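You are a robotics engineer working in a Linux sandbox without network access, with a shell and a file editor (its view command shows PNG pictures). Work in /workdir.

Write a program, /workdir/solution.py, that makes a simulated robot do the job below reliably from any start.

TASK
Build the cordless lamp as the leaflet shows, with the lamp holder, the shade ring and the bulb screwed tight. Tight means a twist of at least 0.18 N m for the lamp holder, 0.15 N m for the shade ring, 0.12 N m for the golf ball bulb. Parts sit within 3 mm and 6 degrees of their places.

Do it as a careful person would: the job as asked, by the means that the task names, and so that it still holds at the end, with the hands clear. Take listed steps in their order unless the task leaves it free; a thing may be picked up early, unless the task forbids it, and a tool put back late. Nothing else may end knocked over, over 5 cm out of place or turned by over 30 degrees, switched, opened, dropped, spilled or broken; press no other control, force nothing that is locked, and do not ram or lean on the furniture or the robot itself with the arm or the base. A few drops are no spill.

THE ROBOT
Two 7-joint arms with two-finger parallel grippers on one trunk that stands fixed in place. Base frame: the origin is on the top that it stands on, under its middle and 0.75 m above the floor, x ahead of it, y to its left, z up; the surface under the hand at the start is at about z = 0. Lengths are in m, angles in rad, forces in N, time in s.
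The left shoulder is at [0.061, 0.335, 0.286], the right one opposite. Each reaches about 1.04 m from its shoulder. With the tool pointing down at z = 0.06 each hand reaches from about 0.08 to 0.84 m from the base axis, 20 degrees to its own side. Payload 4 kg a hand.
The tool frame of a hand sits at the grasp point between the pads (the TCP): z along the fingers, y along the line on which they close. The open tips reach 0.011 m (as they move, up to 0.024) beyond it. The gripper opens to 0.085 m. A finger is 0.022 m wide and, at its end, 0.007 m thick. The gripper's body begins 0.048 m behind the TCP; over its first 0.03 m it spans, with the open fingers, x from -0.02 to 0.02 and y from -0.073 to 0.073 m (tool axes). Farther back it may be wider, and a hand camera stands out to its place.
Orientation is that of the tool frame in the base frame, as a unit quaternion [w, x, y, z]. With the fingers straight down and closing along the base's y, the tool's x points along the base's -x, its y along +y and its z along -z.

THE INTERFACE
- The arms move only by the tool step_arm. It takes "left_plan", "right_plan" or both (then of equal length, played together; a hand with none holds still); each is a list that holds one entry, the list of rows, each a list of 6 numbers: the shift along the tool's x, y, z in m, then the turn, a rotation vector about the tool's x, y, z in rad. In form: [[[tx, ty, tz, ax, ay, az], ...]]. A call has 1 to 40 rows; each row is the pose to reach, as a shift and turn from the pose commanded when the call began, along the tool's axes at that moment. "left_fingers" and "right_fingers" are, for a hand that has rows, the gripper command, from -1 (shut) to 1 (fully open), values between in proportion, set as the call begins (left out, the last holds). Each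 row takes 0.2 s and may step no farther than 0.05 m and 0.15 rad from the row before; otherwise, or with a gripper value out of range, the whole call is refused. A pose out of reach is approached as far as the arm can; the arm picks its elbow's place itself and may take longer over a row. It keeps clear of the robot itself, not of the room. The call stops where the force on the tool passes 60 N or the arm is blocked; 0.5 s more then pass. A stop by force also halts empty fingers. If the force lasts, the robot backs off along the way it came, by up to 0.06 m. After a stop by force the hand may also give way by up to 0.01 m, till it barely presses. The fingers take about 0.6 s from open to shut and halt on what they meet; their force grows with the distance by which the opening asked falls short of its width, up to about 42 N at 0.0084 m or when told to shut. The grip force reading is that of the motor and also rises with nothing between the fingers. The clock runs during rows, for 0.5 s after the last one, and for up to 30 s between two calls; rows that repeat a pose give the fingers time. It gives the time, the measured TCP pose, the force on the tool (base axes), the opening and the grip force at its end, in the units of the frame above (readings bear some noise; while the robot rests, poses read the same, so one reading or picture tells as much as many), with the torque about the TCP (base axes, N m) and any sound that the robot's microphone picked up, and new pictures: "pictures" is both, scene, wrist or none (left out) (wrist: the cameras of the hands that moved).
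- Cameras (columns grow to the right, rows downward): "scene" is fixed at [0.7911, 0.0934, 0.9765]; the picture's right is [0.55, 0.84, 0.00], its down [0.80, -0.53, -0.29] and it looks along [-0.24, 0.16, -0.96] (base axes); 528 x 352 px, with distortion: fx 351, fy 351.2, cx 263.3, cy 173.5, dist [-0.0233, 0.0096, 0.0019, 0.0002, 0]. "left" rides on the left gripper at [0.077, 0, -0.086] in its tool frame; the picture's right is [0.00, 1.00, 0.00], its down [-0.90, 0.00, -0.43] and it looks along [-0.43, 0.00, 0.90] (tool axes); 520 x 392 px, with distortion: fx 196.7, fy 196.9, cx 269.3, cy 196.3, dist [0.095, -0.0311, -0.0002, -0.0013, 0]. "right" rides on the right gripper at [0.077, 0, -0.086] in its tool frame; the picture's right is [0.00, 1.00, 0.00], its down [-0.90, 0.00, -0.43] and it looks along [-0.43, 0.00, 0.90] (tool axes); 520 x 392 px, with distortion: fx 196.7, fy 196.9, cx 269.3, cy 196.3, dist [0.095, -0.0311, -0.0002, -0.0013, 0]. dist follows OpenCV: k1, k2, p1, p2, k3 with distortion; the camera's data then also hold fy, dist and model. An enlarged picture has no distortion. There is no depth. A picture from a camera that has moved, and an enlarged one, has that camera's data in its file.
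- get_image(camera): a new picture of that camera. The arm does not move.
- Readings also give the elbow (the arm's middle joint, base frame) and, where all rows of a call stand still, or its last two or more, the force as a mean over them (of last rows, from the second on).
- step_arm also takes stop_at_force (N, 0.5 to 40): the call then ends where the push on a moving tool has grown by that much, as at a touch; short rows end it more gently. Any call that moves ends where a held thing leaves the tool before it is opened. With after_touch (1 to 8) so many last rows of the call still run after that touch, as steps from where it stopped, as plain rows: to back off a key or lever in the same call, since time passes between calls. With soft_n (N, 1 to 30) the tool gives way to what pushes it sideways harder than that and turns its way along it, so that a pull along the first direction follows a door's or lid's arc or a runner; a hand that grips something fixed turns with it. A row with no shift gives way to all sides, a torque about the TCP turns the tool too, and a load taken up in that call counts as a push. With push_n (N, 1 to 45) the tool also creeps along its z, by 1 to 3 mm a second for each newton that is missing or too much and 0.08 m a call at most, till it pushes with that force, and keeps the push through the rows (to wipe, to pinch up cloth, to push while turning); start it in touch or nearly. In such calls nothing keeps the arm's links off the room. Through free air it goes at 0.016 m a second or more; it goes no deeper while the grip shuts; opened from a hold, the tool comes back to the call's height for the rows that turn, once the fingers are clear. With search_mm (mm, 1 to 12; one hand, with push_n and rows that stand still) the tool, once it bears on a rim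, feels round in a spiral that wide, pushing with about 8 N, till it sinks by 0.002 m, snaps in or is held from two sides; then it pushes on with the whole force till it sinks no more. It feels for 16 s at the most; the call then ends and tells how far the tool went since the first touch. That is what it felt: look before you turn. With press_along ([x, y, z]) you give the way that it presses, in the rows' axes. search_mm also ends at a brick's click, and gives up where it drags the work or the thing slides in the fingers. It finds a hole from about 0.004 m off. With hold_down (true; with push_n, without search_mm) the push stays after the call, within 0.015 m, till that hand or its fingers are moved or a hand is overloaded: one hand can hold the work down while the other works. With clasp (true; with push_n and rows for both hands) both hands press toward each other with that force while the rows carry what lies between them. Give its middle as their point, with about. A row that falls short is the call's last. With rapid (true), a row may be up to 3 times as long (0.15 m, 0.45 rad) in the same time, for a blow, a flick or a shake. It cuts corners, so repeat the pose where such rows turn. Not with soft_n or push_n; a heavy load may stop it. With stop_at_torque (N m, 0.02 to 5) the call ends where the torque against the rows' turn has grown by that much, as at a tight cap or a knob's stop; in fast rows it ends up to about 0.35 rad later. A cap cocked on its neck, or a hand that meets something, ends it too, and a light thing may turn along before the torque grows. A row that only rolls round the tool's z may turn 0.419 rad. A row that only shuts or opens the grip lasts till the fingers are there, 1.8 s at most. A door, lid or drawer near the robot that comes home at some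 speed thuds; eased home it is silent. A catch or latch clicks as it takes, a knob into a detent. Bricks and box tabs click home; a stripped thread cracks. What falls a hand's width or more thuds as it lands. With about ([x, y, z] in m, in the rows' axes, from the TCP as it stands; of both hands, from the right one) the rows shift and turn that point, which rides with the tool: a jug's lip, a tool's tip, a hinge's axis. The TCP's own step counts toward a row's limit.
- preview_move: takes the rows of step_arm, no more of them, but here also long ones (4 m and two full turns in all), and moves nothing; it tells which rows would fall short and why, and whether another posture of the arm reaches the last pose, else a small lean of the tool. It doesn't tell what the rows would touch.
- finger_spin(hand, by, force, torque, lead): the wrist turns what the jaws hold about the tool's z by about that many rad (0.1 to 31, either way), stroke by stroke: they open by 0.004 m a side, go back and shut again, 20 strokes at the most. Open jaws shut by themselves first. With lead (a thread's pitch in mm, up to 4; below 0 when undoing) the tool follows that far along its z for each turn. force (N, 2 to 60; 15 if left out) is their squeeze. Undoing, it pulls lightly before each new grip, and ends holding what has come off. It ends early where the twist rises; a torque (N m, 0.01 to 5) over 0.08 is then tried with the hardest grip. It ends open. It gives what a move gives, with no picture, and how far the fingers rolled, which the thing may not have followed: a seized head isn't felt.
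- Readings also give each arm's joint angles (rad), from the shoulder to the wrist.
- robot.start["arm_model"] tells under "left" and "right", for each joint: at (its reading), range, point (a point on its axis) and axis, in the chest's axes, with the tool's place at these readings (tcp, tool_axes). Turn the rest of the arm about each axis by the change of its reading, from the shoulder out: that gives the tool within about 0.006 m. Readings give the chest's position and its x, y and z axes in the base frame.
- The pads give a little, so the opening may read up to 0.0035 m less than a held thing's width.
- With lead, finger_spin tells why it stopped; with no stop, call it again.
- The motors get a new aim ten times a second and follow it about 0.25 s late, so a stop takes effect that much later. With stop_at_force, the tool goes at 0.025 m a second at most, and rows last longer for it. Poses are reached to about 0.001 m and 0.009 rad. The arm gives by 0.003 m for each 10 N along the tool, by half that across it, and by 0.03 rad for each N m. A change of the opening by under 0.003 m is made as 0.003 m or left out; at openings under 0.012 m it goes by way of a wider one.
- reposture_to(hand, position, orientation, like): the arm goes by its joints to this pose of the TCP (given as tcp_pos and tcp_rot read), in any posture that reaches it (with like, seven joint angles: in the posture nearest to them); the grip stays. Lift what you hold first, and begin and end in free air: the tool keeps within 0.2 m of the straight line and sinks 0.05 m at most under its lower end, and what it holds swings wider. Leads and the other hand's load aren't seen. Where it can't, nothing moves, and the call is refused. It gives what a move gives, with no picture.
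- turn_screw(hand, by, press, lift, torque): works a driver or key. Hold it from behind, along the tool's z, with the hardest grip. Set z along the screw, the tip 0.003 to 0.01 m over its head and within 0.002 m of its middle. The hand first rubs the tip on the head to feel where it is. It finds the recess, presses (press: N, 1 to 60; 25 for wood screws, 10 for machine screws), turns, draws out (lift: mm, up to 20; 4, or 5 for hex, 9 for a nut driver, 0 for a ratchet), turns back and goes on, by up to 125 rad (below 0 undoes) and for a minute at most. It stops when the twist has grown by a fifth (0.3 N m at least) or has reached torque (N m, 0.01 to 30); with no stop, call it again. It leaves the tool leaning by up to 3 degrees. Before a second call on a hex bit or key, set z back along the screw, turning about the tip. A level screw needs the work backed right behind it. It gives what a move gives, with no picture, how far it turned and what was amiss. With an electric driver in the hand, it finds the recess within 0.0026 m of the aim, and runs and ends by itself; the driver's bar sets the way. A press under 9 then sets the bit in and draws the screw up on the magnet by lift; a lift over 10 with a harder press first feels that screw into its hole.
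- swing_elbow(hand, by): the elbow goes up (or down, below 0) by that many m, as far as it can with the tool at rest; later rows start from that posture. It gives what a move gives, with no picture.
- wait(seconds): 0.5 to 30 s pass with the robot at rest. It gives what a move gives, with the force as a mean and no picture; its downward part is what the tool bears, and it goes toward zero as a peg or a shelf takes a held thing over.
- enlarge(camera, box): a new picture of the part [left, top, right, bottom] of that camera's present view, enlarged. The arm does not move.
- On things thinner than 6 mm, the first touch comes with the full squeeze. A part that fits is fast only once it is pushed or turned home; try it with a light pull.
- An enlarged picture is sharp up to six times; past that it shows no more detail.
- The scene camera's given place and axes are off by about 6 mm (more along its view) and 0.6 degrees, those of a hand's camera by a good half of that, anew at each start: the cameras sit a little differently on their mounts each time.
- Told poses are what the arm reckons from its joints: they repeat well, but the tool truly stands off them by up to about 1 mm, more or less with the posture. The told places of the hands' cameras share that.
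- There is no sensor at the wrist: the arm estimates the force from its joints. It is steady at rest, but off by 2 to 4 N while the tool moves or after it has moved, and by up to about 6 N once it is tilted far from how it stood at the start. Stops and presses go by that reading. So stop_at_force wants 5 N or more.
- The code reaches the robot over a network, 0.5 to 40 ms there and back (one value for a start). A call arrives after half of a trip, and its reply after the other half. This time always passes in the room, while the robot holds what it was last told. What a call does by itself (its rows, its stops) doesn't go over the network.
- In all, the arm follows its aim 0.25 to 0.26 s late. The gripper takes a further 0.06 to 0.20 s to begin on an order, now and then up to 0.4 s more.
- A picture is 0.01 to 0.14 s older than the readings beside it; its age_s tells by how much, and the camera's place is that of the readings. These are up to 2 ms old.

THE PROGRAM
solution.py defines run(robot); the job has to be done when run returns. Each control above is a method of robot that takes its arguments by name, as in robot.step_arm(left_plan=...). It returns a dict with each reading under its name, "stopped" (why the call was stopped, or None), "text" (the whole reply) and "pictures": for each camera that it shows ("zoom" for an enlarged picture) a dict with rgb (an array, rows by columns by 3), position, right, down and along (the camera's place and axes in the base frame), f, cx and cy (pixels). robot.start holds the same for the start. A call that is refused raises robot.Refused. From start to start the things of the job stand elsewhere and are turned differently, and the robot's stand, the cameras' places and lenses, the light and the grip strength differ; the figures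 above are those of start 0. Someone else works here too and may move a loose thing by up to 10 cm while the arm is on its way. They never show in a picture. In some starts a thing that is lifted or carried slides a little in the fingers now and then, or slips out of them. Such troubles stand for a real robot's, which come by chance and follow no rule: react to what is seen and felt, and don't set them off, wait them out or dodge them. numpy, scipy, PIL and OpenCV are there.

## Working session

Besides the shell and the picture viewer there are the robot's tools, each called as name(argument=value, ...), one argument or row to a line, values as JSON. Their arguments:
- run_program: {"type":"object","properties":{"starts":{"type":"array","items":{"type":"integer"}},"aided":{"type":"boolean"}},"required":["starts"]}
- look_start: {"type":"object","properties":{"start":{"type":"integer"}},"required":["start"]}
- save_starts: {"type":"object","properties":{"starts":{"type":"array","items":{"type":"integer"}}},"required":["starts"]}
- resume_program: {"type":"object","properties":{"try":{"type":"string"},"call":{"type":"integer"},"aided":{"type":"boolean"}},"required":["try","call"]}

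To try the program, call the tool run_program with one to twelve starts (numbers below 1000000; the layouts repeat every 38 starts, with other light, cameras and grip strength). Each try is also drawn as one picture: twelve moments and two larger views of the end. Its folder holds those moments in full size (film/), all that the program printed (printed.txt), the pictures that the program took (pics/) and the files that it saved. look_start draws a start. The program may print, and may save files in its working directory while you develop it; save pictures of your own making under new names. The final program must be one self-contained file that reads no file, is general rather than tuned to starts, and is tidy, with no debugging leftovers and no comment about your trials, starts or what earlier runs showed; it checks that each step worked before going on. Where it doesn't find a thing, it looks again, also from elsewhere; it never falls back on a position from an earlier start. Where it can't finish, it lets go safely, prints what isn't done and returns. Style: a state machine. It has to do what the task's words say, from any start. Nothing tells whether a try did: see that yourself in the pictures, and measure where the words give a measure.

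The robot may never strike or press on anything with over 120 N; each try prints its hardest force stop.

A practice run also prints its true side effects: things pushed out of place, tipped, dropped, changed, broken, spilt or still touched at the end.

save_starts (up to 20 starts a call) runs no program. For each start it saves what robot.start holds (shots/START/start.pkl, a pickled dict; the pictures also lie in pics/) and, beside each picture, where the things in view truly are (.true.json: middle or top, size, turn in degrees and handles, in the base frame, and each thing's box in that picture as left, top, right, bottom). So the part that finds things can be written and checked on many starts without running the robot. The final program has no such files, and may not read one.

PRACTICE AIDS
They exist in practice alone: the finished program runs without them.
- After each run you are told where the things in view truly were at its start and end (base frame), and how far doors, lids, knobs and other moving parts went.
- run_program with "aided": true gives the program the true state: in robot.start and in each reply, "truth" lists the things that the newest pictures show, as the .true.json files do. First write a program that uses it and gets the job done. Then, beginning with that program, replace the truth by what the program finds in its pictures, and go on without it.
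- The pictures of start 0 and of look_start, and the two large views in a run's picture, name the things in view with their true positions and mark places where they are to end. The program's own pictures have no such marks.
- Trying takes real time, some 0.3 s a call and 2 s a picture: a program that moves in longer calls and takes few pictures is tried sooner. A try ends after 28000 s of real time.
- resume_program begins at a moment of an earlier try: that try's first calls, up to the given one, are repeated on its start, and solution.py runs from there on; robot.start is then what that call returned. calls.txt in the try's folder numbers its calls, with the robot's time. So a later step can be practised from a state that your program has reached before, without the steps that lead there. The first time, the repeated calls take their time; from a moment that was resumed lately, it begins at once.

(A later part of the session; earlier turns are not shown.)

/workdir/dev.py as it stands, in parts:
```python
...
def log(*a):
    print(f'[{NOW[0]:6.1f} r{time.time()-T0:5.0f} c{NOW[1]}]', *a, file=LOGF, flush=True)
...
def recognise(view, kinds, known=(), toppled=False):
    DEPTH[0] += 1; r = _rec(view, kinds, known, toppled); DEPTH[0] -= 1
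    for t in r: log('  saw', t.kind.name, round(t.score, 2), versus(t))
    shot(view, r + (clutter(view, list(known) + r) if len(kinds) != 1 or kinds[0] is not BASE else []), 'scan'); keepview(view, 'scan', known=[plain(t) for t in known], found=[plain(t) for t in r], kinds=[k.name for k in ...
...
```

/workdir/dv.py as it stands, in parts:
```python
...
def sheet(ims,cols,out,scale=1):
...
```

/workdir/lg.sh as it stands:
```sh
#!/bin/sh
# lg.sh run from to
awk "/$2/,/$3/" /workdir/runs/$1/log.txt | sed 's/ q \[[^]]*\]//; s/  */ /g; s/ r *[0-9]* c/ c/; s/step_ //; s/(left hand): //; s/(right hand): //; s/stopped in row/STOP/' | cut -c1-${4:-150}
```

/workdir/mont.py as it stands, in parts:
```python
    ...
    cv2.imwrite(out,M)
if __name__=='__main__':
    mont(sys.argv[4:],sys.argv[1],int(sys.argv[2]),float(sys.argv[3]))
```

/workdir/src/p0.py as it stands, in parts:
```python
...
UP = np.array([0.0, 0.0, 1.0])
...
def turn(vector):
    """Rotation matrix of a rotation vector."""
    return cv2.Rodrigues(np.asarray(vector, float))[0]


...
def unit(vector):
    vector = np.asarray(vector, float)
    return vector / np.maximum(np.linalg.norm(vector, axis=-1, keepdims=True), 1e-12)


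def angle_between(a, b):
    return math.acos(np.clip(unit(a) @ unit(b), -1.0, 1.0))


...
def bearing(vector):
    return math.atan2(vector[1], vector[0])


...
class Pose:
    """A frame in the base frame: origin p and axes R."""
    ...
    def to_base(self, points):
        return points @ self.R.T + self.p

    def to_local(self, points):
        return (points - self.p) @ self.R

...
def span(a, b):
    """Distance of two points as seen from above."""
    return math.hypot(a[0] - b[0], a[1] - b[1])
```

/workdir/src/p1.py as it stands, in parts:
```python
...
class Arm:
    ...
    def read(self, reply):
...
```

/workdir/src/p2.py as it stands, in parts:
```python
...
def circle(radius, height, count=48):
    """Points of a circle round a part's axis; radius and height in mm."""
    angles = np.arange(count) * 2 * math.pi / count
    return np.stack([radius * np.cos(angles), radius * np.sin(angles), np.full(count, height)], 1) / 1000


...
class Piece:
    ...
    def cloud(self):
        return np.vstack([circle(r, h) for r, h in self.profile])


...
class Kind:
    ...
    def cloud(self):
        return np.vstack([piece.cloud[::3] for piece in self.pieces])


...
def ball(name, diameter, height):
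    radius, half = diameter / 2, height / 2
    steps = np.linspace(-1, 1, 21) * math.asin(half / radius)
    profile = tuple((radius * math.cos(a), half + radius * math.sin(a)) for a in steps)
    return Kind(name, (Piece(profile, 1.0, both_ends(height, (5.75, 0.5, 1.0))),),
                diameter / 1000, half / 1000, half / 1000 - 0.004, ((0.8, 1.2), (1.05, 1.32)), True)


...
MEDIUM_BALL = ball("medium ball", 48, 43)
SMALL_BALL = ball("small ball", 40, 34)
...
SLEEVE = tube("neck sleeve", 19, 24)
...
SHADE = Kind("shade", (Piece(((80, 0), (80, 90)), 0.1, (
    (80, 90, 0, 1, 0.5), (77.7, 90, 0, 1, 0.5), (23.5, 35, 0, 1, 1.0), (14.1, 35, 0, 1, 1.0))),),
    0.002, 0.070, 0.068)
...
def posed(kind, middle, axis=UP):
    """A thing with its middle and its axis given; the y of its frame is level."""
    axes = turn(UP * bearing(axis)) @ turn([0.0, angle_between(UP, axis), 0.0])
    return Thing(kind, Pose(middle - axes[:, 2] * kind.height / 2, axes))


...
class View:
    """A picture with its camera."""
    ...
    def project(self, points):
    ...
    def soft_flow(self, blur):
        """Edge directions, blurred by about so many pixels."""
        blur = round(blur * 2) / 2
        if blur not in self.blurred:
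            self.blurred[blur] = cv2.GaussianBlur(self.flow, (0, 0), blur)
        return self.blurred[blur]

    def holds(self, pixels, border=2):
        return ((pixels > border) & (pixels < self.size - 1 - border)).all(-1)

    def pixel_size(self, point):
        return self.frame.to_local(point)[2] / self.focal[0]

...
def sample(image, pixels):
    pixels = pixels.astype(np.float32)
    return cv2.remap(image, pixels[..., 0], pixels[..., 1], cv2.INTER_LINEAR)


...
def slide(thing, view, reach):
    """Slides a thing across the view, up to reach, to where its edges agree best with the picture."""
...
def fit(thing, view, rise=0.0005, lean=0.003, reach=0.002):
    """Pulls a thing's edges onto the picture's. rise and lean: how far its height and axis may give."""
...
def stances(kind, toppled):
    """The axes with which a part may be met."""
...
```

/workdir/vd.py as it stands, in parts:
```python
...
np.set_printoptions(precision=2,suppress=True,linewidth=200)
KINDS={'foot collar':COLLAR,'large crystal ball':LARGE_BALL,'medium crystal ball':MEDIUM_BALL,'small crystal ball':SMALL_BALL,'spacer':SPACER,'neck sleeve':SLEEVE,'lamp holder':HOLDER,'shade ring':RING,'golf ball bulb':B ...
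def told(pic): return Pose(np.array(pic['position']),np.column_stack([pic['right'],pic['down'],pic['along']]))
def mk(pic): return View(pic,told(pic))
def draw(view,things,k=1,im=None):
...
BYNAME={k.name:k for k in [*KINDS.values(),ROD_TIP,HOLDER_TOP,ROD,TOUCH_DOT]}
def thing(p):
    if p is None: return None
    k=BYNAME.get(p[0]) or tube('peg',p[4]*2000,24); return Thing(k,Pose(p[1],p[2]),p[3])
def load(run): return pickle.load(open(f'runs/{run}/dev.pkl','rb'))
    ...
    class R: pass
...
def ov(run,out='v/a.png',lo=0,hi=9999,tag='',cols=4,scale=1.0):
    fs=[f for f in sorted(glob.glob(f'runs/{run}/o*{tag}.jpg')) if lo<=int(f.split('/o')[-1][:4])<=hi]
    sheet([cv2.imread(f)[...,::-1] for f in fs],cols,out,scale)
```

```bash
cd /workdir && ./lg.sh 025_start70 'STATE find medium' 'STATE check medium' 170 | head -50; ls runs/024_start70/pics | grep png | tr '\n' ' '
```

```text
[ 257.2 c127] STATE find medium ball 3
[ 262.1 c128] 21 {} p [545.9 -1.6 369.1] F [-1. 0.5 0.8] Mz 0.03 w 32.1 0.1 
[ 263.2 c129] 1 {'fingers': 1.0} p [545.9 -1.5 369.3] F [-1. 0.5 0.8] Mz 0.02 w 85.2 0.2 
[ 263.2 c130] saw spacer 0.88 at [732.7 66.1 9.2] err [ 0.7 1.1 -1.8] tilt 0.2/0
[ 263.2 c130] saw neck sleeve 0.84 at [734.6 11. 14.8] err [-1.4 1. 2.8] tilt 0.1/0
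[ 263.2 c130] saw medium ball 0.76 at [643.2 -71.6 23.5] err [0.2 1.4 0.5] tilt 2.1/6
[ 263.2 c131] STATE grasp medium ball 3
[ 263.2 c131] grasp merit 4.39 head -52 tilt 48 open 64 p [637.9 -64.7 30. ]
[ 271.5 c132] 17 {} p [638.8 -65.2 84.9] F [1. 0.3 0. ] Mz -0.22 w 85.2 0.0 
[ 272.6 c133] 2 {'fingers': 0.506} p [638.8 -65.2 84.8] F [1. 0.4 0. ] Mz -0.23 w 64.5 0.0 
[ 272.6 c134] fit medium ball 0.76 moved [-0.1 0.2 -0. ] at [643.3 -71.6 21.8] err [ 0.3 1.4 -1.2] tilt 5.8/6
[ 273.4 c135] 1 {} p [638.4 -64.3 85.4] F [0.5 0.8 1.3] Mz -0.12 w 64.5 0.0 
[ 275.7 c136] 9 {'t_force': 7} p [638.4 -64.4 41.1] F [1.3 1. 1.2] Mz -0.14 w 64.5 0.0 
[ 277.0 c137] 4 {'t_force': 7} p [638.2 -64.3 30.7] F [ 0.3 -0.5 1.8] Mz 0.14 w 64.5 0.1 
[ 279.1 c138] 4 {'fingers': -0.106} p [638.3 -64.3 30.8] F [ 0.2 -0.7 2.2] Mz 0.16 w 46.8 31.3 
[ 280.8 c139] 6 {} p [638.4 -64.4 65.9] F [0.7 1.6 1.1] Mz -0.29 w 46.8 30.9 
[ 280.8 c140] fit medium ball 0.73 moved [0.6 0.4 0.3] at [643.4 -71.5 57.2] err [-0.6 0.5 -0.8] tilt 5.7/6
[ 280.8 c140] held True (array([-16.1, -0.2, 26.2]), array([ 0.765, 0.002, -0.644]))
[ 280.8 c140] STATE align medium ball 3
[ 287.4 c141] 29 {} p [495.2 346.9 275.7] F [-0.9 1.5 -0.5] Mz 0.25 w 46.8 32.2 
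[ 290.1 c142] swing 0 {'by': 0.3} p [495.4 346.8 276. ] F [ 0.9 -0.4 -2.6] Mz -0.03 w 46.8 31.3 left hand out of reach, approached as far as the arm can: row 1
[ 290.1 c143] fit rod tip 0.69 moved [0. 2.8 0. ] at [501.3 269.4 223. ] err [ 0.3 2.4 109. ] tilt 0.0/0
[ 292.3 c144] 8 {} p [501.1 279. 272.4] F [ 0.8 1.6 -1.2] Mz 0.0 w 46.8 31.6 
[ 292.3 c145] fit medium ball 0.75 moved [ 0. -0. -0.2] at [501.7 269.3 264.3] err [-0.3 1.3 -0.7] tilt 0.3/0
[ 292.3 c145] held True (array([-16.2, -0.3, 26.3]), array([ 0.766, 0.005, -0.643]))
[ 293.5 c146] 3 {} p [501. 279.1 265.5] F [-0.6 0.1 -0.7] Mz 0.28 w 46.8 30.9 
[ 293.5 c146] STATE lower medium ball 3
[ 294.2 c147] 1 {} p [501. 279.1 261.7] F [-0.2 1.6 -1.5] Mz 0.25 w 46.8 31.0 
[ 296.4 c148] 8 {'t_force': 7} p [500.6 279.1 249.8] F [ 0.4 -1.6 0. ] Mz 0.14 w 46.8 31.6 
[ 301.5 c149] 23 {'t_force': 7} p [501.2 278.5 135.8] F [0.2 1.2 0.5] Mz 0.17 w 46.8 31.2 
[ 303.4 c150] 7 {'t_force': 7} p [501.3 278.5 130.5] F [-1.4 0.4 6.1] Mz 0.27 w 46.8 31.2 
[ 305.2 c151] 3 {'fingers': 0.318} p [501.2 278.6 130.5] F [-0.6 0.1 1.6] Mz 0.29 w 55.5 0.0 
[ 306.5 c152] 4 {} p [500.9 278.8 168.9] F [ 0.1 0.6 -0.6] Mz -0.19 w 55.5 0.0 
[ 306.5 c152] STATE check medium ball 3
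000_left.png 000_right.png 000_scene.png 007_scene.png 010_left.png 011_zoom.png 014_zoom.png 015_zoom.png 017_zoom.png 020_zoom.png 021_zoom.png 023_zoom.png 024_zoom.png 027_zoom.png 029_zoom.png 030_zoom.png 034_zoom.png 035_left.png 039_zoom.png 040_left.png 044_zoom.png 045_left.png 049_zoom.png 050_left.png 055_zoom.png 056_left.png 060_zoom.png 061_left.png 067_zoom.png 074_zoom.png 076_zoom.png 079_zoom.png 090_zoom.png 093_zoom.png 094_left.png 098_zoom.png 105_zoom.png 110_zoom.png 112_zoom.png 124_zoom.png 127_zoom.png 128_left.png 132_zoom.png 138_zoom.png 142_zoom.png 144_zoom.png 154_zoom.png 157_zoom.png 158_left.png 163_zoom.png 164_left.png 168_zoom.png 169_left.png 173_zoom.png 174_left.png 178_zoom.png 179_left.png 184_zoom.png 190_zoom.png 195_zoom.png 197_zoom.png 222_zoom.png 224_zoom.png 250_zoom.png 253_zoom.png 279_zoom.png 281_zoom.png 307_zoom.png 309_zoom.png 335_zoom.png 337_zoom.png 363_zoom.png 365_zoom.png 391_zoom.png 393_zoom.png 419_zoom.png 421_zoom.png 
```

```bash
cd /workdir && cat dv.py | head -30; python3 - <<'E'
from vd import *
ims=[cv2.imread(f'runs/024_start70/pics/{n}_zoom.png')[...,::-1].copy() for n in (157,163,168,173,178,184,190,195,197,222,224,253)]
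for im,n in zip(ims,(157,163,168,173,178,184,190,195,197,222,224,253)): cv2.putText(im,str(n),(5,20),0,0.6,(255,255,0),2)
sheet(ims,4,'v/a.png',0.8)
ov('025_start74',out='v/b.png',lo=0,hi=70,tag='scan',cols=3,scale=0.9)
E
```

```text
import pickle,sys,cv2,numpy as np
def sheet(ims,cols,out,scale=1):
    H=max(i.shape[0] for i in ims);W=max(i.shape[1] for i in ims)
    rows=(len(ims)+cols-1)//cols; S=np.zeros((rows*H,cols*W,3),np.uint8)
    for k,i in enumerate(ims):
        if i.ndim==2: i=np.dstack([i]*3)
        S[k//cols*H:k//cols*H+i.shape[0],k%cols*W:k%cols*W+i.shape[1]]=i
    if scale!=1: S=cv2.resize(S,None,fx=scale,fy=scale,interpolation=cv2.INTER_AREA if scale<1 else cv2.INTER_CUBIC)
    cv2.imwrite(out,S[:,:,::-1])
```

View /workdir/v/a.png

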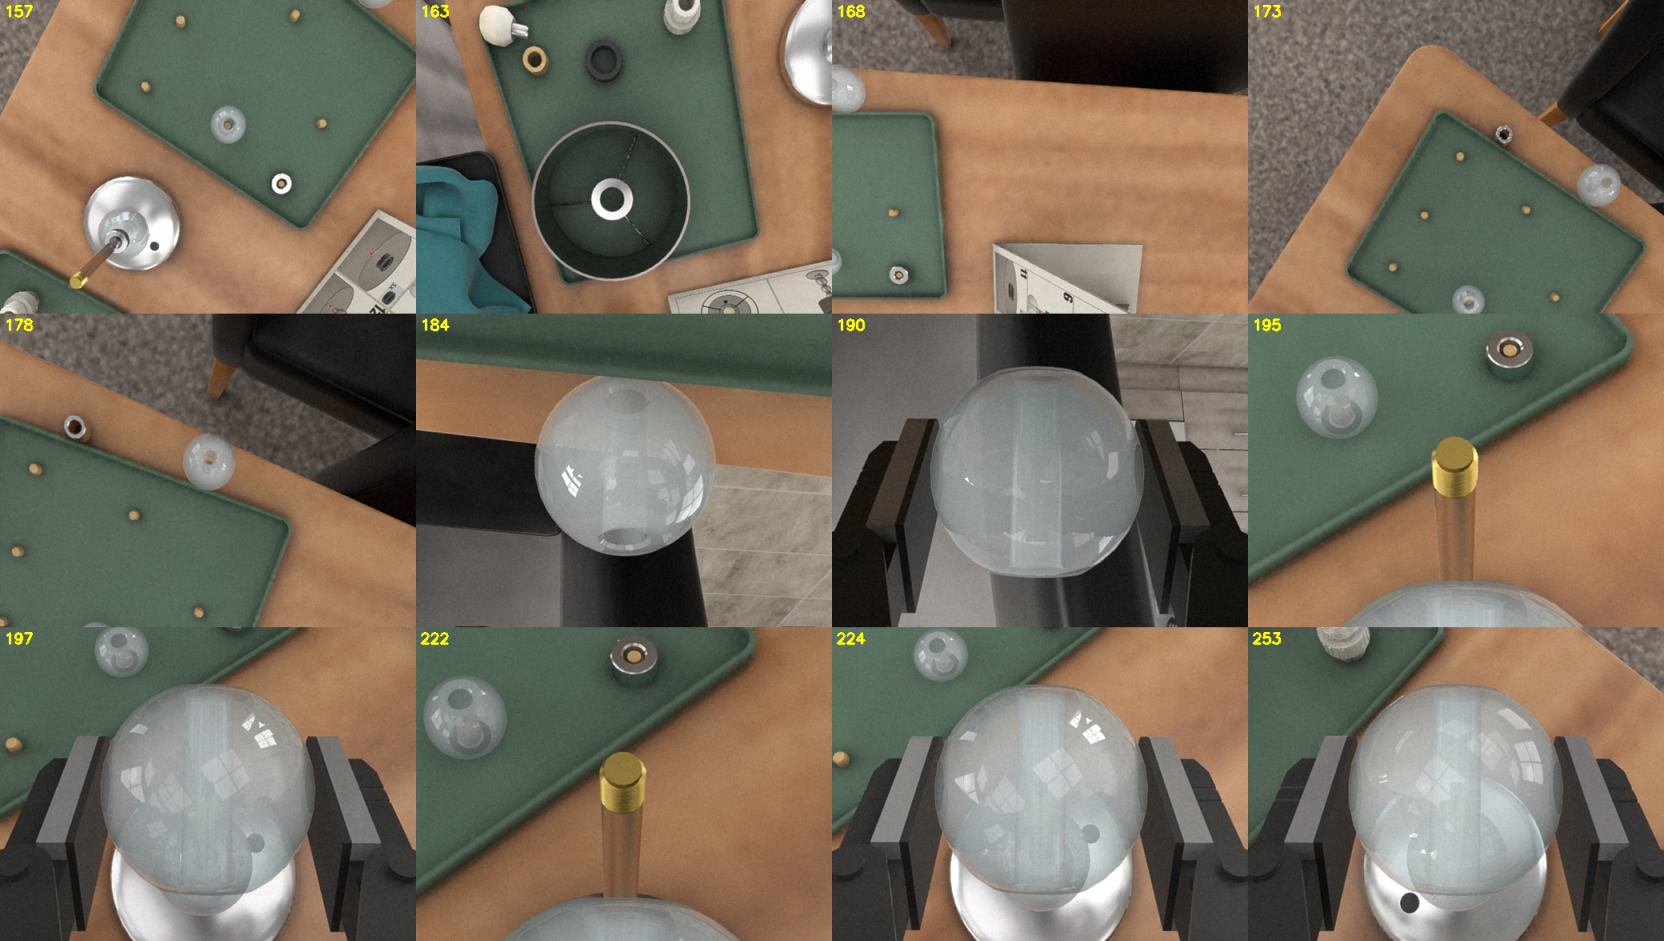

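View /workdir/v/b.png

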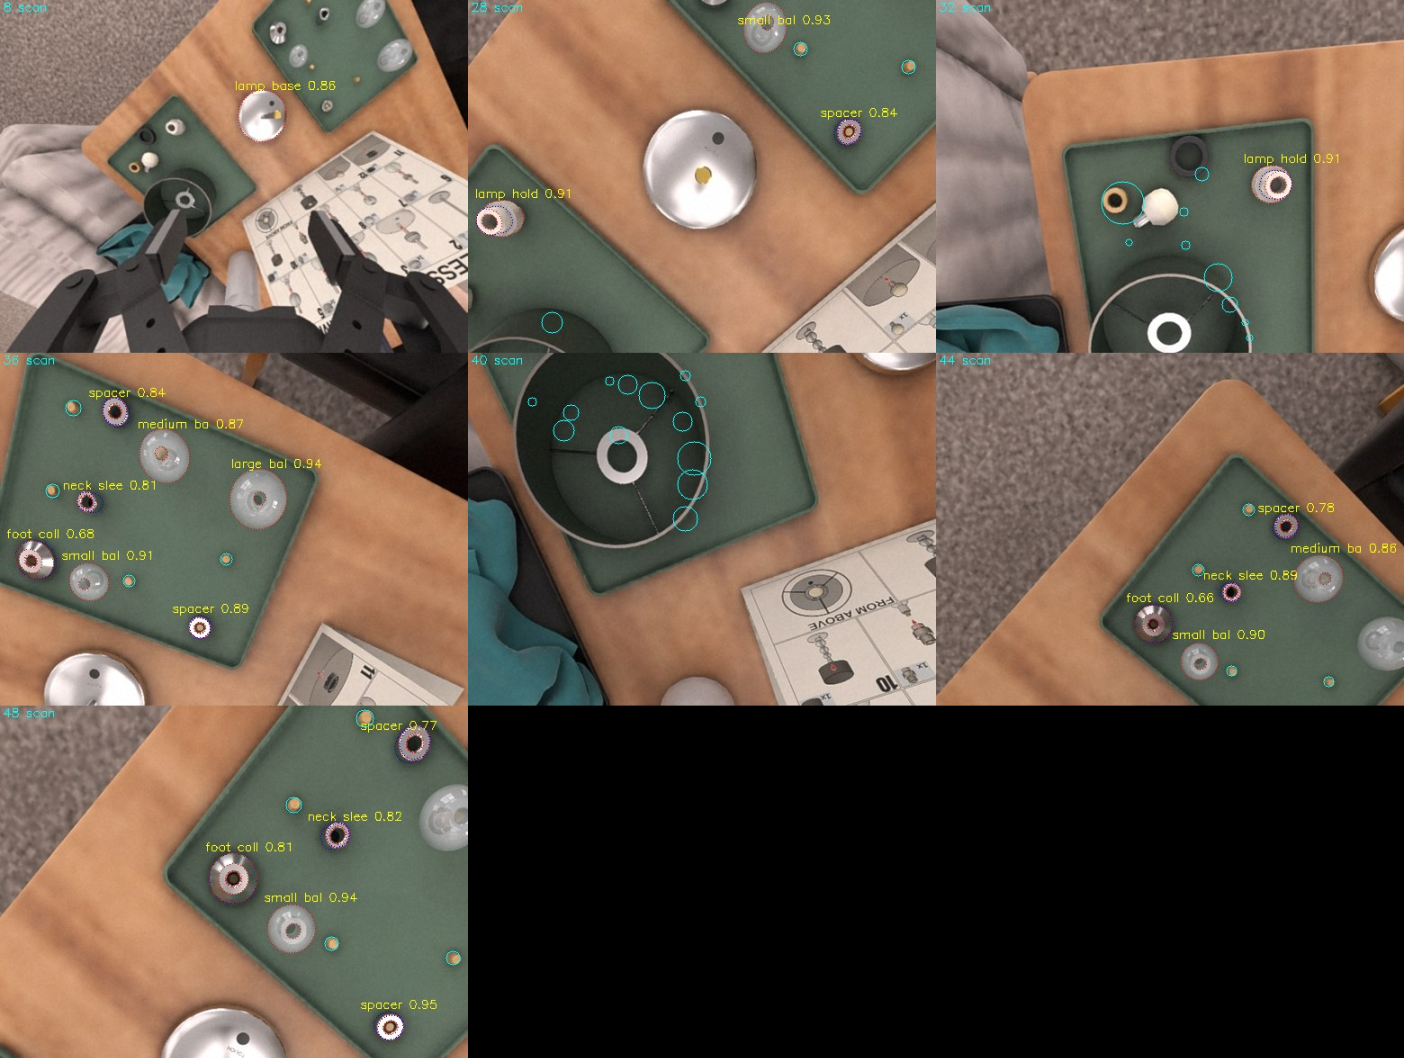

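```bash
cd /workdir && cat runs/024_start70/pics/184_zoom.json; echo; cat >> vd.py <<'E'
def pic(run,name):
    d=json.load(open(f'runs/{run}/pics/{name}.json')); d=d.get('camera',d); d['rgb']=cv2.imread(f'runs/{run}/pics/{name}.png')[...,::-1].copy(); return d
E
python3 - <<'E'
from vd import *
for n in (173,178,184,190,195,197):
    d=json.load(open(f'runs/024_start70/pics/{n}_zoom.json')); print(n,d.get('position'),d.get('along'),d.get('down'))
E
```

```text
{"position": [0.5611, 0.0166, 0.1154], "right": [0.7157, 0.6983, 0.006], "down": [0.3352, -0.3511, 0.8743], "along": [0.6126, -0.6238, -0.4853], "f": 716.0, "cx": 267.6, "cy": 294.6, "age_s": 0.044}
173 [0.6732, 0.0972, 0.4752] [-0.1434, 0.052, -0.9883] [-0.9226, 0.3543, 0.1525]
178 [0.6059, -0.0377, 0.4796] [-0.2446, 0.1686, -0.9548] [-0.7877, 0.5397, 0.2971]
184 [0.5611, 0.0166, 0.1154] [0.6126, -0.6238, -0.4853] [0.3352, -0.3511, 0.8743]
190 [0.5593, 0.0193, 0.0754] [0.6416, -0.6873, -0.3406] [0.2356, -0.2459, 0.9403]
195 [0.4936, 0.3665, 0.391] [0.024, -0.4077, -0.9128] [-0.0472, 0.9116, -0.4084]
197 [0.4999, 0.2961, 0.3873] [0.0127, -0.4115, -0.9113] [-0.0429, 0.9103, -0.4116]
```

```bash
cd /workdir && cat > t30.py <<'E'
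from vd import *
run='024_start70'; ims=[]
mid=np.array([0.643,-0.073,0.023])
for n in (173,178,184):
    v=mk(pic(run,f'{n}_zoom'))
    res=[]
    for a in stances(MEDIUM_BALL,True):
        t=fit(slide(posed(MEDIUM_BALL,mid,a),v,0.012),v,0.002,0.2); res.append(t)
    res.sort(key=lambda t:-t.score)
    print(n,[(round(t.score,2),int(math.degrees(angle_between(t.axis,UP))),int(math.degrees(bearing(t.axis)))) for t in res])
    if n<180:
        r=recognise(v,[MEDIUM_BALL,SLEEVE,SMALL_BALL],[],True); print([(t.kind.name,round(t.score,2),t.axis) for t in r])
    u=v.project(res[0].middle).astype(int); h=int(0.032/v.pixel_size(mid)); k=max(1,round(190/h))
    for th in ([],[res[0]]):
        im=draw(v,th,k); ims.append(cv2.resize(im[max(0,(u[1]-h)*k):(u[1]+h)*k,max(0,(u[0]-h)*k):(u[0]+h)*k],(380,380)))
sheet(ims[0::2]+ims[1::2],3,'v/a.png')
E
python3 t30.py
```

```text
173 [(0.81, 4, -50), (0.77, 94, 107), (0.77, 86, 134), (0.77, 84, 33), (0.77, 49, -62), (0.76, 91, 122), (0.76, 82, 148), (0.76, 87, 44), (0.76, 92, 90), (0.76, 48, -91), (0.75, 94, 58), (0.75, 83, 15), (0.75, 102, 170), (0.75, 93, 76), (0.75, 49, -126), (0.74, 44, -158), (0.74, 80, 2), (0.74, 46, 32), (0.74, 26, -148), (0.71, 41, 84), (0.71, 43, -179), (0.71, 29, 38), (0.7, 45, -29), (0.7, 24, -92), (0.7, 45, 123), (0.7, 24, 138), (0.69, 44, 146), (0.69, 25, 175), (0.68, 42, 3), (0.68, 25, -37), (0.68, 45, 58), (0.66, 25, 90), (0.65, 22, 1)]
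[('neck sleeve', 0.72, array([0., 0., 1.])), ('medium ball', np.float64(0.69), array([ 0.02, -0.01,  1.  ])), ('small ball', 0.68, array([ 0.01, -0.  ,  1.  ]))]
178 [(0.81, 85, 122), (0.79, 98, 66), (0.78, 4, -48), (0.76, 80, 106), (0.76, 82, 91), (0.75, 83, 134), (0.75, 82, 146), (0.74, 78, 76), (0.73, 102, -4), (0.73, 78, 165), (0.73, 102, 12), (0.73, 102, 31), (0.72, 105, 44), (0.71, 50, -59), (0.71, 46, 69), (0.71, 49, -145), (0.7, 51, -29), (0.7, 41, 26), (0.69, 43, -90), (0.69, 47, 83), (0.69, 42, -2), (0.68, 45, 140), (0.68, 44, 179), (0.68, 21, 42), (0.68, 45, -117), (0.68, 44, 120), (0.67, 24, 138), (0.67, 24, -48), (0.66, 25, -175), (0.66, 24, 5), (0.64, 20, -132), (0.64, 20, -81), (0.63, 19, 88)]
[('neck sleeve', 0.84, array([-0., -0.,  1.])), ('medium ball', np.float64(0.78), array([-0.06,  1.  ,  0.08]))]
184 [(0.76, 40, -48), (0.75, 56, 34), (0.74, 40, -56), (0.74, 77, 44), (0.7, 50, -77), (0.69, 53, 50), (0.65, 51, -11), (0.6, 5, -48), (0.55, 54, -152), (0.54, 99, 22), (0.53, 95, 134), (0.53, 82, 71), (0.52, 26, 73), (0.52, 24, 132), (0.52, 84, 76), (0.51, 14, -37), (0.51, 90, -5), (0.51, 29, 39), (0.5, 39, -132), (0.5, 91, 11), (0.5, 20, -131), (0.49, 90, 90), (0.49, 89, 159), (0.49, 89, 105), (0.49, 25, 173), (0.48, 46, 169), (0.48, 45, 85), (0.48, 25, -5), (0.47, 91, 120), (0.46, 24, -92), (0.46, 90, 149), (0.46, 44, 120), (0.44, 47, 154)]
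```

View /workdir/v/a.png

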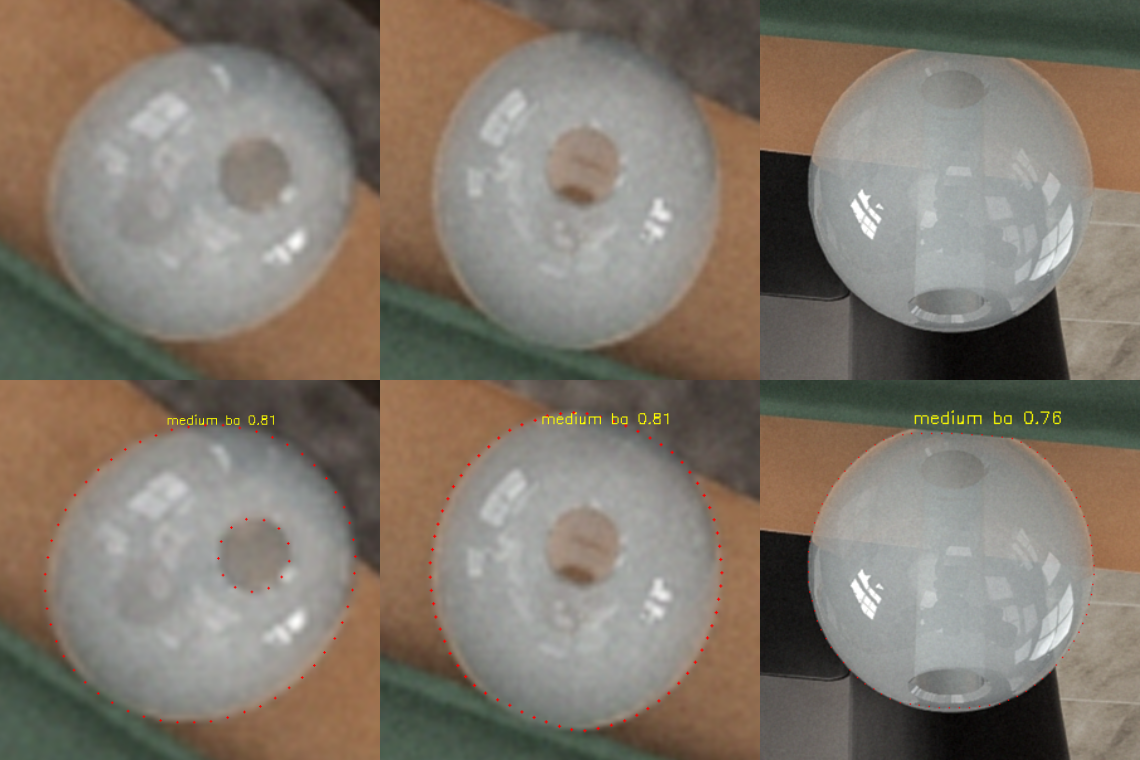

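```bash
cd /workdir && cat > t31.py <<'E'
from vd import *
import os
seen=set(); rows=[]
fs=sorted(glob.glob('runs/02[2345]_*'))
for r in fs:
    s=r.split('start')[-1]
    if s in seen: continue
    seen.add(s)
    w=[f for f in sorted(glob.glob(r+'/pics/*_left.png')+glob.glob(r+'/pics/*_right.png')) if not os.path.basename(f).startswith('000')]
    side=w[0].split('_')[-1]
    out=[]
    for f in (r+'/pics/000_'+side,w[0],w[1],w[3]):
        im=cv2.GaussianBlur(cv2.imread(f)[...,::-1].astype(np.float32),(0,0),1.5)
        L=np.log(im+4); red,blue=L[...,0]-L[...,1],L[...,2]-L[...,1]; light=im.mean(2)
        palm=(slice(365,388),slice(220,320))
        out.append([np.median(red[palm]),np.median(blue[palm]),np.median(light[palm])/100])
    g=(red<-0.05)&(red>-0.42)&(blue<0)&(light>50); wd=(red>0.13)&(red-blue>0.31)&(light>45)
    print(s.rjust(3),side[0],'palm',np.round(np.ravel(out[:3]),2),'tray %.2f %.2f %3.0f'%(np.median(red[g]),np.median(blue[g]),np.median(light[g])),'wood %.2f %.2f %3.0f'%(np.median(red[wd]),np.median(blue[wd]),np.median(light[wd])))
E
python3 t31.py
```

```text
 10 r palm [ 0.05 -0.03  0.29  0.03 -0.01  0.49  0.03 -0.02  0.39] tray -0.18 -0.14  84 wood 0.28 -0.30 135Traceback (most recent call last):
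  File "/workdir/t31.py", line 12, in <module>
    for f in (r+'/pics/000_'+side,w[0],w[1],w[3]):
                                       ~^^^
IndexError: list index out of range
```

```bash
cd /workdir && python3 - <<'E'
s=open('t31.py').read()
s=s.replace("    seen.add(s)\n","").replace("    side=w[0]","    if len(w)<4: continue\n    seen.add(s)\n    side=w[0]").replace("02[2345]","0[12]*")
open('t31.py','w').write(s)
E
python3 t31.py; ls shots | wc -l
```

```text
  0 l palm [ 0.01  0.    0.55 -0.02 -0.    0.57 -0.01 -0.    0.47] tray -0.21 -0.14  88 wood 0.26 -0.28 130
  1 l palm [-0.01  0.01  0.5  -0.04  0.03  0.53 -0.04  0.03  0.49] tray -0.22 -0.11 100 wood 0.24 -0.25 148
 10 r palm [ 0.05 -0.03  0.29  0.03 -0.01  0.5   0.03 -0.02  0.42] tray -0.18 -0.14  85 wood 0.28 -0.30 136
 12 r palm [-0.   -0.05  0.5   0.01 -0.03  0.5   0.02 -0.04  0.48] tray -0.20 -0.15  97 wood 0.26 -0.31 152
  2 l palm [-0.   -0.02  0.56 -0.02  0.    0.6  -0.01 -0.    0.6 ] tray -0.21 -0.15  96 wood 0.25 -0.29 142
 21 r palm [ 0.04 -0.02  0.47  0.01 -0.01  0.62  0.03 -0.02  0.57] tray -0.19 -0.14  95 wood 0.27 -0.29 155
  3 l palm [ 0.01  0.    0.52 -0.    0.02  0.55 -0.    0.02  0.57] tray -0.20 -0.13  83 wood 0.27 -0.29 117
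  4 r palm [ 0.02 -0.01  0.42  0.02 -0.02  0.48  0.02 -0.02  0.48] tray -0.18 -0.14  96 wood 0.28 -0.30 159
  5 l palm [ 0.05 -0.02  0.52  0.03 -0.03  0.53  0.04 -0.03  0.48] tray -0.17 -0.16  90 wood 0.30 -0.29 133
  6 l palm [ 0.03 -0.04  0.54 -0.   -0.03  0.59  0.   -0.03  0.51] tray -0.19 -0.17  98 wood 0.27 -0.31 145
  7 r palm [ 0.   -0.01  0.49  0.01 -0.01  0.51  0.01 -0.    0.46] tray -0.19 -0.12  95 wood 0.26 -0.28 154
  9 l palm [ 0.07 -0.03  0.54  0.04 -0.01  0.64  0.04 -0.01  0.66] tray -0.16 -0.16  99 wood 0.30 -0.29 144
 13 l palm [ 0.02 -0.01  0.58 -0.01 -0.01  0.77 -0.01 -0.01  0.78] tray -0.18 -0.14 115 wood 0.28 -0.30 171
 14 l palm [ 0.07 -0.02  0.73  0.03 -0.01  0.64  0.03 -0.01  0.57] tray -0.16 -0.15 107 wood 0.30 -0.28 157
 15 r palm [ 0.03 -0.02  0.42  0.02 -0.03  0.42  0.01 -0.03  0.44] tray -0.19 -0.14  92 wood 0.26 -0.30 148
 16 r palm [ 0.01 -0.02  0.47  0.02 -0.03  0.47  0.01 -0.02  0.43] tray -0.20 -0.15  96 wood 0.26 -0.29 144
 17 l palm [ 0.03 -0.02  0.67  0.   -0.01  0.63  0.   -0.01  0.6 ] tray -0.18 -0.15  91 wood 0.29 -0.30 134
 18 r palm [ 0.02  0.    0.51  0.01 -0.02  0.54  0.01 -0.02  0.58] tray -0.19 -0.13  88 wood 0.27 -0.29 140
 11 l palm [ 0.03 -0.02  0.63  0.01  0.    0.7   0.01  0.    0.6 ] tray -0.18 -0.14 101 wood 0.29 -0.28 148
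 20 l palm [ 0.   -0.04  0.49 -0.01 -0.02  0.62 -0.02 -0.02  0.49] tray -0.21 -0.16  95 wood 0.25 -0.30 139
 22 l palm [-0.03  0.    0.49 -0.06  0.01  0.53 -0.06  0.01  0.5 ] tray -0.25 -0.13  90 wood 0.23 -0.27 130
 23 r palm [ 0.01 -0.    0.45  0.01 -0.01  0.4   0.02 -0.01  0.42] tray -0.20 -0.12  81 wood 0.26 -0.29 132
 24 r palm [ 0.01 -0.04  0.4   0.   -0.02  0.39  0.   -0.02  0.46] tray -0.21 -0.14 106 wood 0.25 -0.29 146
 25 l palm [-0.    0.01  0.56 -0.02 -0.    0.73 -0.02 -0.    0.66] tray -0.20 -0.13  94 wood 0.27 -0.29 135
 26 l palm [ 0.06 -0.03  0.51  0.04 -0.03  0.61  0.04 -0.04  0.54] tray -0.16 -0.16  95 wood 0.31 -0.30 141
 27 r palm [ 0.03 -0.01  0.44  0.03 -0.02  0.42  0.03 -0.02  0.41] tray -0.19 -0.14  90 wood 0.27 -0.29 127
 28 r palm [ 0.04 -0.04  0.49  0.04 -0.06  0.45  0.03 -0.06  0.41] tray -0.19 -0.17  95 wood 0.27 -0.31 142
 29 l palm [ 0.04 -0.04  0.44  0.02 -0.02  0.56  0.02 -0.02  0.57] tray -0.18 -0.16 106 wood 0.28 -0.30 157
 30 l palm [ 0.04 -0.05  0.54  0.02 -0.02  0.49  0.02 -0.02  0.57] tray -0.18 -0.17  95 wood 0.28 -0.30 139
 31 r palm [ 0.01 -0.01  0.4   0.01 -0.    0.41  0.01 -0.    0.42] tray -0.20 -0.12  96 wood 0.26 -0.28 150
 38 l palm [ 0.03 -0.03  0.56 -0.01 -0.03  0.55 -0.   -0.03  0.57] tray -0.19 -0.16  98 wood 0.27 -0.30 144
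 39 l palm [-0.07  0.04  0.5  -0.11  0.06  0.62 -0.11  0.06  0.55] tray -0.26 -0.08 102 wood 0.20 -0.26 146
 40 l palm [ 0.04 -0.04  0.57  0.03 -0.03  0.61  0.03 -0.03  0.54] tray -0.17 -0.17  87 wood 0.29 -0.31 131
 43 l palm [ 0.01  0.01  0.53 -0.01  0.04  0.56 -0.01  0.04  0.5 ] tray -0.21 -0.10 100 wood 0.26 -0.25 149
 44 l palm [ 0.02 -0.04  0.72  0.   -0.01  0.7   0.01 -0.02  0.58] tray -0.18 -0.15  90 wood 0.25 -0.27 154
 47 l palm [ 0.01 -0.02  0.48 -0.02 -0.02  0.56 -0.02 -0.02  0.59] tray -0.20 -0.15  93 wood 0.26 -0.28 133
 70 l palm [ 0.03 -0.03  0.63  0.01 -0.01  0.64  0.   -0.    0.67] tray -0.19 -0.15  94 wood 0.27 -0.28 138
 71 l palm [ 0.05 -0.03  0.46  0.02 -0.02  0.68  0.02 -0.03  0.58] tray -0.17 -0.16  88 wood 0.30 -0.30 132
 72 r palm [ 0.04 -0.02  0.42  0.05 -0.01  0.42  0.04 -0.01  0.42] tray -0.19 -0.14  88 wood 0.28 -0.28 124
 73 r palm [-0.02  0.01  0.43 -0.02  0.01  0.48 -0.03  0.01  0.41] tray -0.24 -0.11  93 wood 0.22 -0.26 142
 74 l palm [ 0.08 -0.02  0.48  0.06 -0.    0.65  0.06 -0.    0.58] tray -0.14 -0.15  89 wood 0.32 -0.29 133
 75 r palm [0.02 0.02 0.43 0.02 0.01 0.48 0.02 0.01 0.46] tray -0.20 -0.13  90 wood 0.27 -0.26 128
37
```

```bash
cd /workdir && cat > t32.py <<'E'
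# recall of recognise on recorded scans; t32.py TAG [cast]
from vd import *
from multiprocessing import Pool
import os
cv2.setNumThreads(1)
def cases():
    if os.path.exists('scans.pkl'): return pickle.load(open('scans.pkl','rb'))
    out=[]; seen=set()
    for r in sorted(glob.glob('runs/0*/dev.pkl'),reverse=True):
        run=r.split('/')[1]; s=run.split('start')[-1]
        try: D=load(run)
        except Exception: continue
        sc=[x for x in D['rec'] if x['tag']=='scan' and x['kinds']!=['lamp base'] and x['truth']]
        if s in seen or len(sc)<10: continue
        seen.add(s); out+=[(run,x) for x in sc[:6]+sc[6:][-4:]]
    pickle.dump(out,open('scans.pkl','wb')); return out
CAST=float(sys.argv[2]) if len(sys.argv)>2 else 0
TOP=len(sys.argv)>3
def viewof(i):
    run,r=C[i]; rgb=cv2.imdecode(r['png'],1)
    if CAST:
        g=np.random.default_rng(i); a=g.uniform(0,6.28)
        rgb=np.clip(rgb*np.exp([CAST*np.cos(a),0,CAST*np.sin(a)])*g.uniform(.85,1.15),0,255).astype(np.uint8)
    return View(dict(rgb=rgb,f=r['f'][0],fy=r['f'][1],cx=r['c'][0],cy=r['c'][1]),Pose(*r['frame']))
def one(i):
    run,r=C[i]; v=viewof(i); known=[thing(p) for p in r['known']]
    got=recognise(v,[BYNAME[k] for k in r['kinds']],known,TOP)
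    res=[]
    for x in r['truth']:
        k=KINDS.get(x['name']); c=np.array(x['centre'])
        if k is None or k.name not in r['kinds'] or any(span(c,t.middle)<0.015 for t in known if t.kind.name!='peg'): continue
        if not v.holds(v.project(posed(k,c).cloud() if k is not SHADE else c),3 if k is not SHADE else 45).all(): continue
        m=[t for t in got if span(t.middle,c)<0.008 and t.kind is k]
        bad=m and abs(min(math.degrees(angle_between(m[0].axis,UP)),180-math.degrees(angle_between(m[0].axis,UP)))-min(x.get('tilt',0),180-x.get('tilt',0)))>20
        res.append((i,run,r['call'],k.name,'tilt' if bad else 'ok' if m and m[0].score>0.55 else 'miss',round(m[0].score,2) if m else 0))
    for t in got:
        if t.score>0.55 and not any(KINDS.get(x['name']) is t.kind and span(t.middle,x['centre'])<0.012 for x in r['truth']): res.append((i,run,r['call'],t.kind.name,'false',round(t.score,2)))
    return res
C=cases()
if __name__=='__main__':
    t=time.time()
    with Pool(2) as p: R=sum(p.map(one,range(len(C)),4),[])
    pickle.dump(R,open(f'v/t32_{sys.argv[1]}.pkl','wb'))
    print(len(C),'scans',round(time.time()-t),'s',Counter(x[4] for x in R)); print(sorted(Counter((x[3],x[4]) for x in R if x[4]!='ok').items()))
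E
export OMP_NUM_THREADS=1 OPENBLAS_NUM_THREADS=1; python3 t32.py old0; python3 t32.py old5 0.05
```

```text
Still running in the background as job /tmp/bash_jobs.1000/27033b869b7e (pid 4585).
```

```bash
cd /workdir && cat /tmp/bash_jobs.1000/27033b869b7e/stdout; cat > t33.py <<'E'
from vd import *
def bore_signs(ball, view, axes):
    """How well a bore along each of these axes shows through the glass: its two rims and its two sides."""
    eye, half = unit(view.frame.p - ball.middle), ball.kind.height / 2
    axes = axes * np.where(axes @ eye < 0, -1, 1)[:, None]
    across = unit(np.cross(axes, eye))
    frames = np.stack([across, np.cross(axes, across), axes], 1)
    rim = circle(5.75, 0, 20)
    sides = (rim[::10, None] + UP * np.arange(-half, half, 0.0018)[:, None]).reshape(-1, 3)
    points = np.vstack([rim + UP * (half - 0.0005), rim - UP * (half - 0.0005), sides])
    steps = np.vstack([unit(np.cross(UP, points[:40])), np.tile(UP, (len(sides), 1))]) * view.pixel_size(ball.middle)
    pixels = view.project(ball.middle + points @ frames)
    x, y = np.moveaxis(view.project(ball.middle + (points + steps) @ frames) - pixels, 2, 0)
    doubled = np.dstack([y * y - x * x, -2 * x * y]) / (np.hypot(x, y) + 1e-6)[..., None]
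    met = sample(view.soft_flow(max(BL / view.pixel_size(ball.middle), 0.5)), pixels)
    inner = np.linalg.norm(np.cross(points @ frames, eye), axis=2) < ball.kind.radius - 0.002
    return ((met * doubled).sum(2) * inner) @ np.r_[np.full(20, 1.0), np.full(20 + len(sides), 0.7)] / 20
BL=0.0005
def ways(n=3000):
    z=(np.arange(n)+.5)/n; a=np.arange(n)*2.39996
    return np.column_stack([np.sqrt(1-z*z)*np.cos(a),np.sqrt(1-z*z)*np.sin(a),z])
W=ways()
def rep(ball,v,true):
    s=bore_signs(ball,v,W); near=abs(W@true)>math.cos(0.2); far=abs(W@true)<math.cos(0.3)
    return s[near].max(), s[far].max(), math.degrees(math.acos(abs(W[s.argmax()]@true)))
if __name__=='__main__':
    run='024_start70'; true=turn(UP*-0.84)@[math.sin(.1),0,math.cos(.1)]; mid=np.array([0.643,-0.073,0.023])
    for n in (173,178,184,190,197,224,253,281,309,337):
        v=mk(pic(run,f'{n}_zoom'))
        if n==190: mid=mid+[0,0,0.035]
        if n>190: mid=v.frame.to_base(loc); true=v.frame.R@la
        b=fit(slide(posed(MEDIUM_BALL,mid,turn([1.2,0.9,0])@true),v,0.012),v,0.002,0.03)
        if n==190: loc=v.frame.to_local(b.middle); la=true@v.frame.R
        t=time.time(); print(n,round(b.score,2),np.round(rep(b,v,true),2),round(time.time()-t,2))
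E
python3 t33.py
```

```text
173 0.76 [0.95 0.71 1.03] 0.1
178 0.81 [0.98 0.73 1.85] 0.06
184 0.46 [0.37 0.32 1.85] 0.09
190 0.38 [ 0.49  0.53 20.48] 0.06
197 0.38 [0.31 0.27 3.39] 0.06
224 0.41 [0.34 0.3  6.48] 0.13Traceback (most recent call last):
  File "/workdir/t33.py", line 34, in <module>
    t=time.time(); print(n,round(b.score,2),np.round(rep(b,v,true),2),round(time.time()-t,2))
                                                     ~~~^^^^^^^^^^
  File "/workdir/t33.py", line 25, in rep
    return s[near].max(), s[far].max(), math.degrees(math.acos(abs(W[s.argmax()]@true)))
                                                     ~~~~~~~~~^^^^^^^^^^^^^^^^^^^^^^^^^
ValueError: math domain error
```

```bash
cd /workdir && cat /tmp/bash_jobs.1000/27033b869b7e/stdout; cat > t34.py <<'E'
from t33 import *
import t33
def reduced(v,k):
    if k>=1: return v
    rgb=cv2.resize(v.rgb,None,fx=k,fy=k,interpolation=cv2.INTER_AREA); c=(v.centre+.5)*k-.5
    return View(dict(rgb=rgb,f=v.focal[0]*k,fy=v.focal[1]*k,cx=c[0],cy=c[1]),v.frame)
if __name__=='__main__':
  ims=[]
  run='024_start70'; true=turn(UP*-0.84)@[math.sin(.1),0,math.cos(.1)]; mid=np.array([0.643,-0.073,0.023])
  for n in (173,178,184,190,197,224,253,281,309,337):
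    v=mk(pic(run,f'{n}_zoom'))
    if n==190: mid=mid+[0,0,0.035]
    if n>190: mid=v.frame.to_base(loc); true=unit(v.frame.R@la)
    b=fit(slide(posed(MEDIUM_BALL,mid,true),v,0.012),v,0.002,0.03)
    if n==190: loc=v.frame.to_local(b.middle); la=true@v.frame.R
    out=[]
    for px in (0.0003,0.00045,0.0006,0.0008):
        r=reduced(v,v.pixel_size(mid)/px); out.append(np.round(rep(b,r,true*0.99999),2))
        if px==0.00045 and n in (184,190,197,253):
            f=r.soft_flow(1.0); hsv=np.dstack([np.arctan2(f[...,1],f[...,0])%6.283*28.6,np.full(f.shape[:2],255),np.hypot(f[...,0],f[...,1])*255]).astype(np.uint8)
            ims+=[draw(v,[b]),cv2.resize(cv2.cvtColor(hsv,cv2.COLOR_HSV2RGB),tuple(v.size.tolist()))]
    print(n,round(b.score,2),*out)
  sheet(ims[0::2]+ims[1::2],4,'v/a.png',0.7)
E
python3 t34.py
```

```text
173 0.81 [0.95 0.71 1.06] [0.95 0.71 1.06] [0.95 0.71 1.06] [0.95 0.71 1.06]
178 0.78 [0.98 0.73 1.86] [0.98 0.73 1.86] [0.98 0.73 1.86] [1.04 0.8  1.86]
184 0.6 [0.57 0.49 1.86] [0.66 0.58 1.06] [0.56 0.53 1.06] [ 0.55  0.63 56.75]
190 0.8 [ 0.79  0.79 20.49] [0.91 0.85 1.86] [0.88 0.76 1.86] [0.94 0.78 1.86]
197 0.81 [0.55 0.49 9.92] [0.68 0.61 9.92] [0.65 0.64 9.92] [ 0.61  0.68 86.81]
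224 0.82 [0.6  0.52 8.61] [0.69 0.62 8.61] [0.65 0.61 8.61] [ 0.59  0.64 89.27]
253 0.78 [0.52 0.48 6.65] [0.6  0.52 6.65] [0.54 0.54 6.44] [ 0.51  0.58 74.13]
281 0.83 [ 0.55  0.53 11.29] [ 0.67  0.66 11.29] [ 0.65  0.68 87.49] [ 0.61  0.72 87.56]
309 0.75 [0.46 0.43 1.59] [0.53 0.51 4.43] [ 0.49  0.55 88.79] [ 0.46  0.59 88.79]
337 0.82 [0.54 0.52 9.7 ] [0.66 0.64 9.7 ] [ 0.65  0.67 89.98] [ 0.63  0.72 88.75]
```

View /workdir/v/a.png

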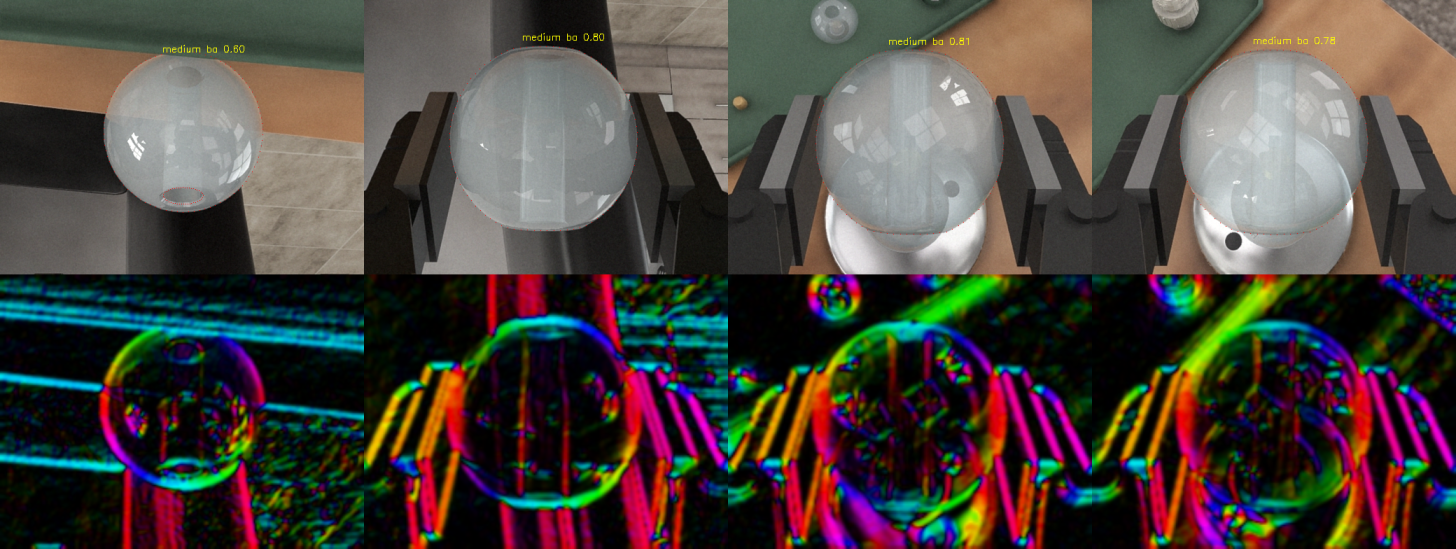

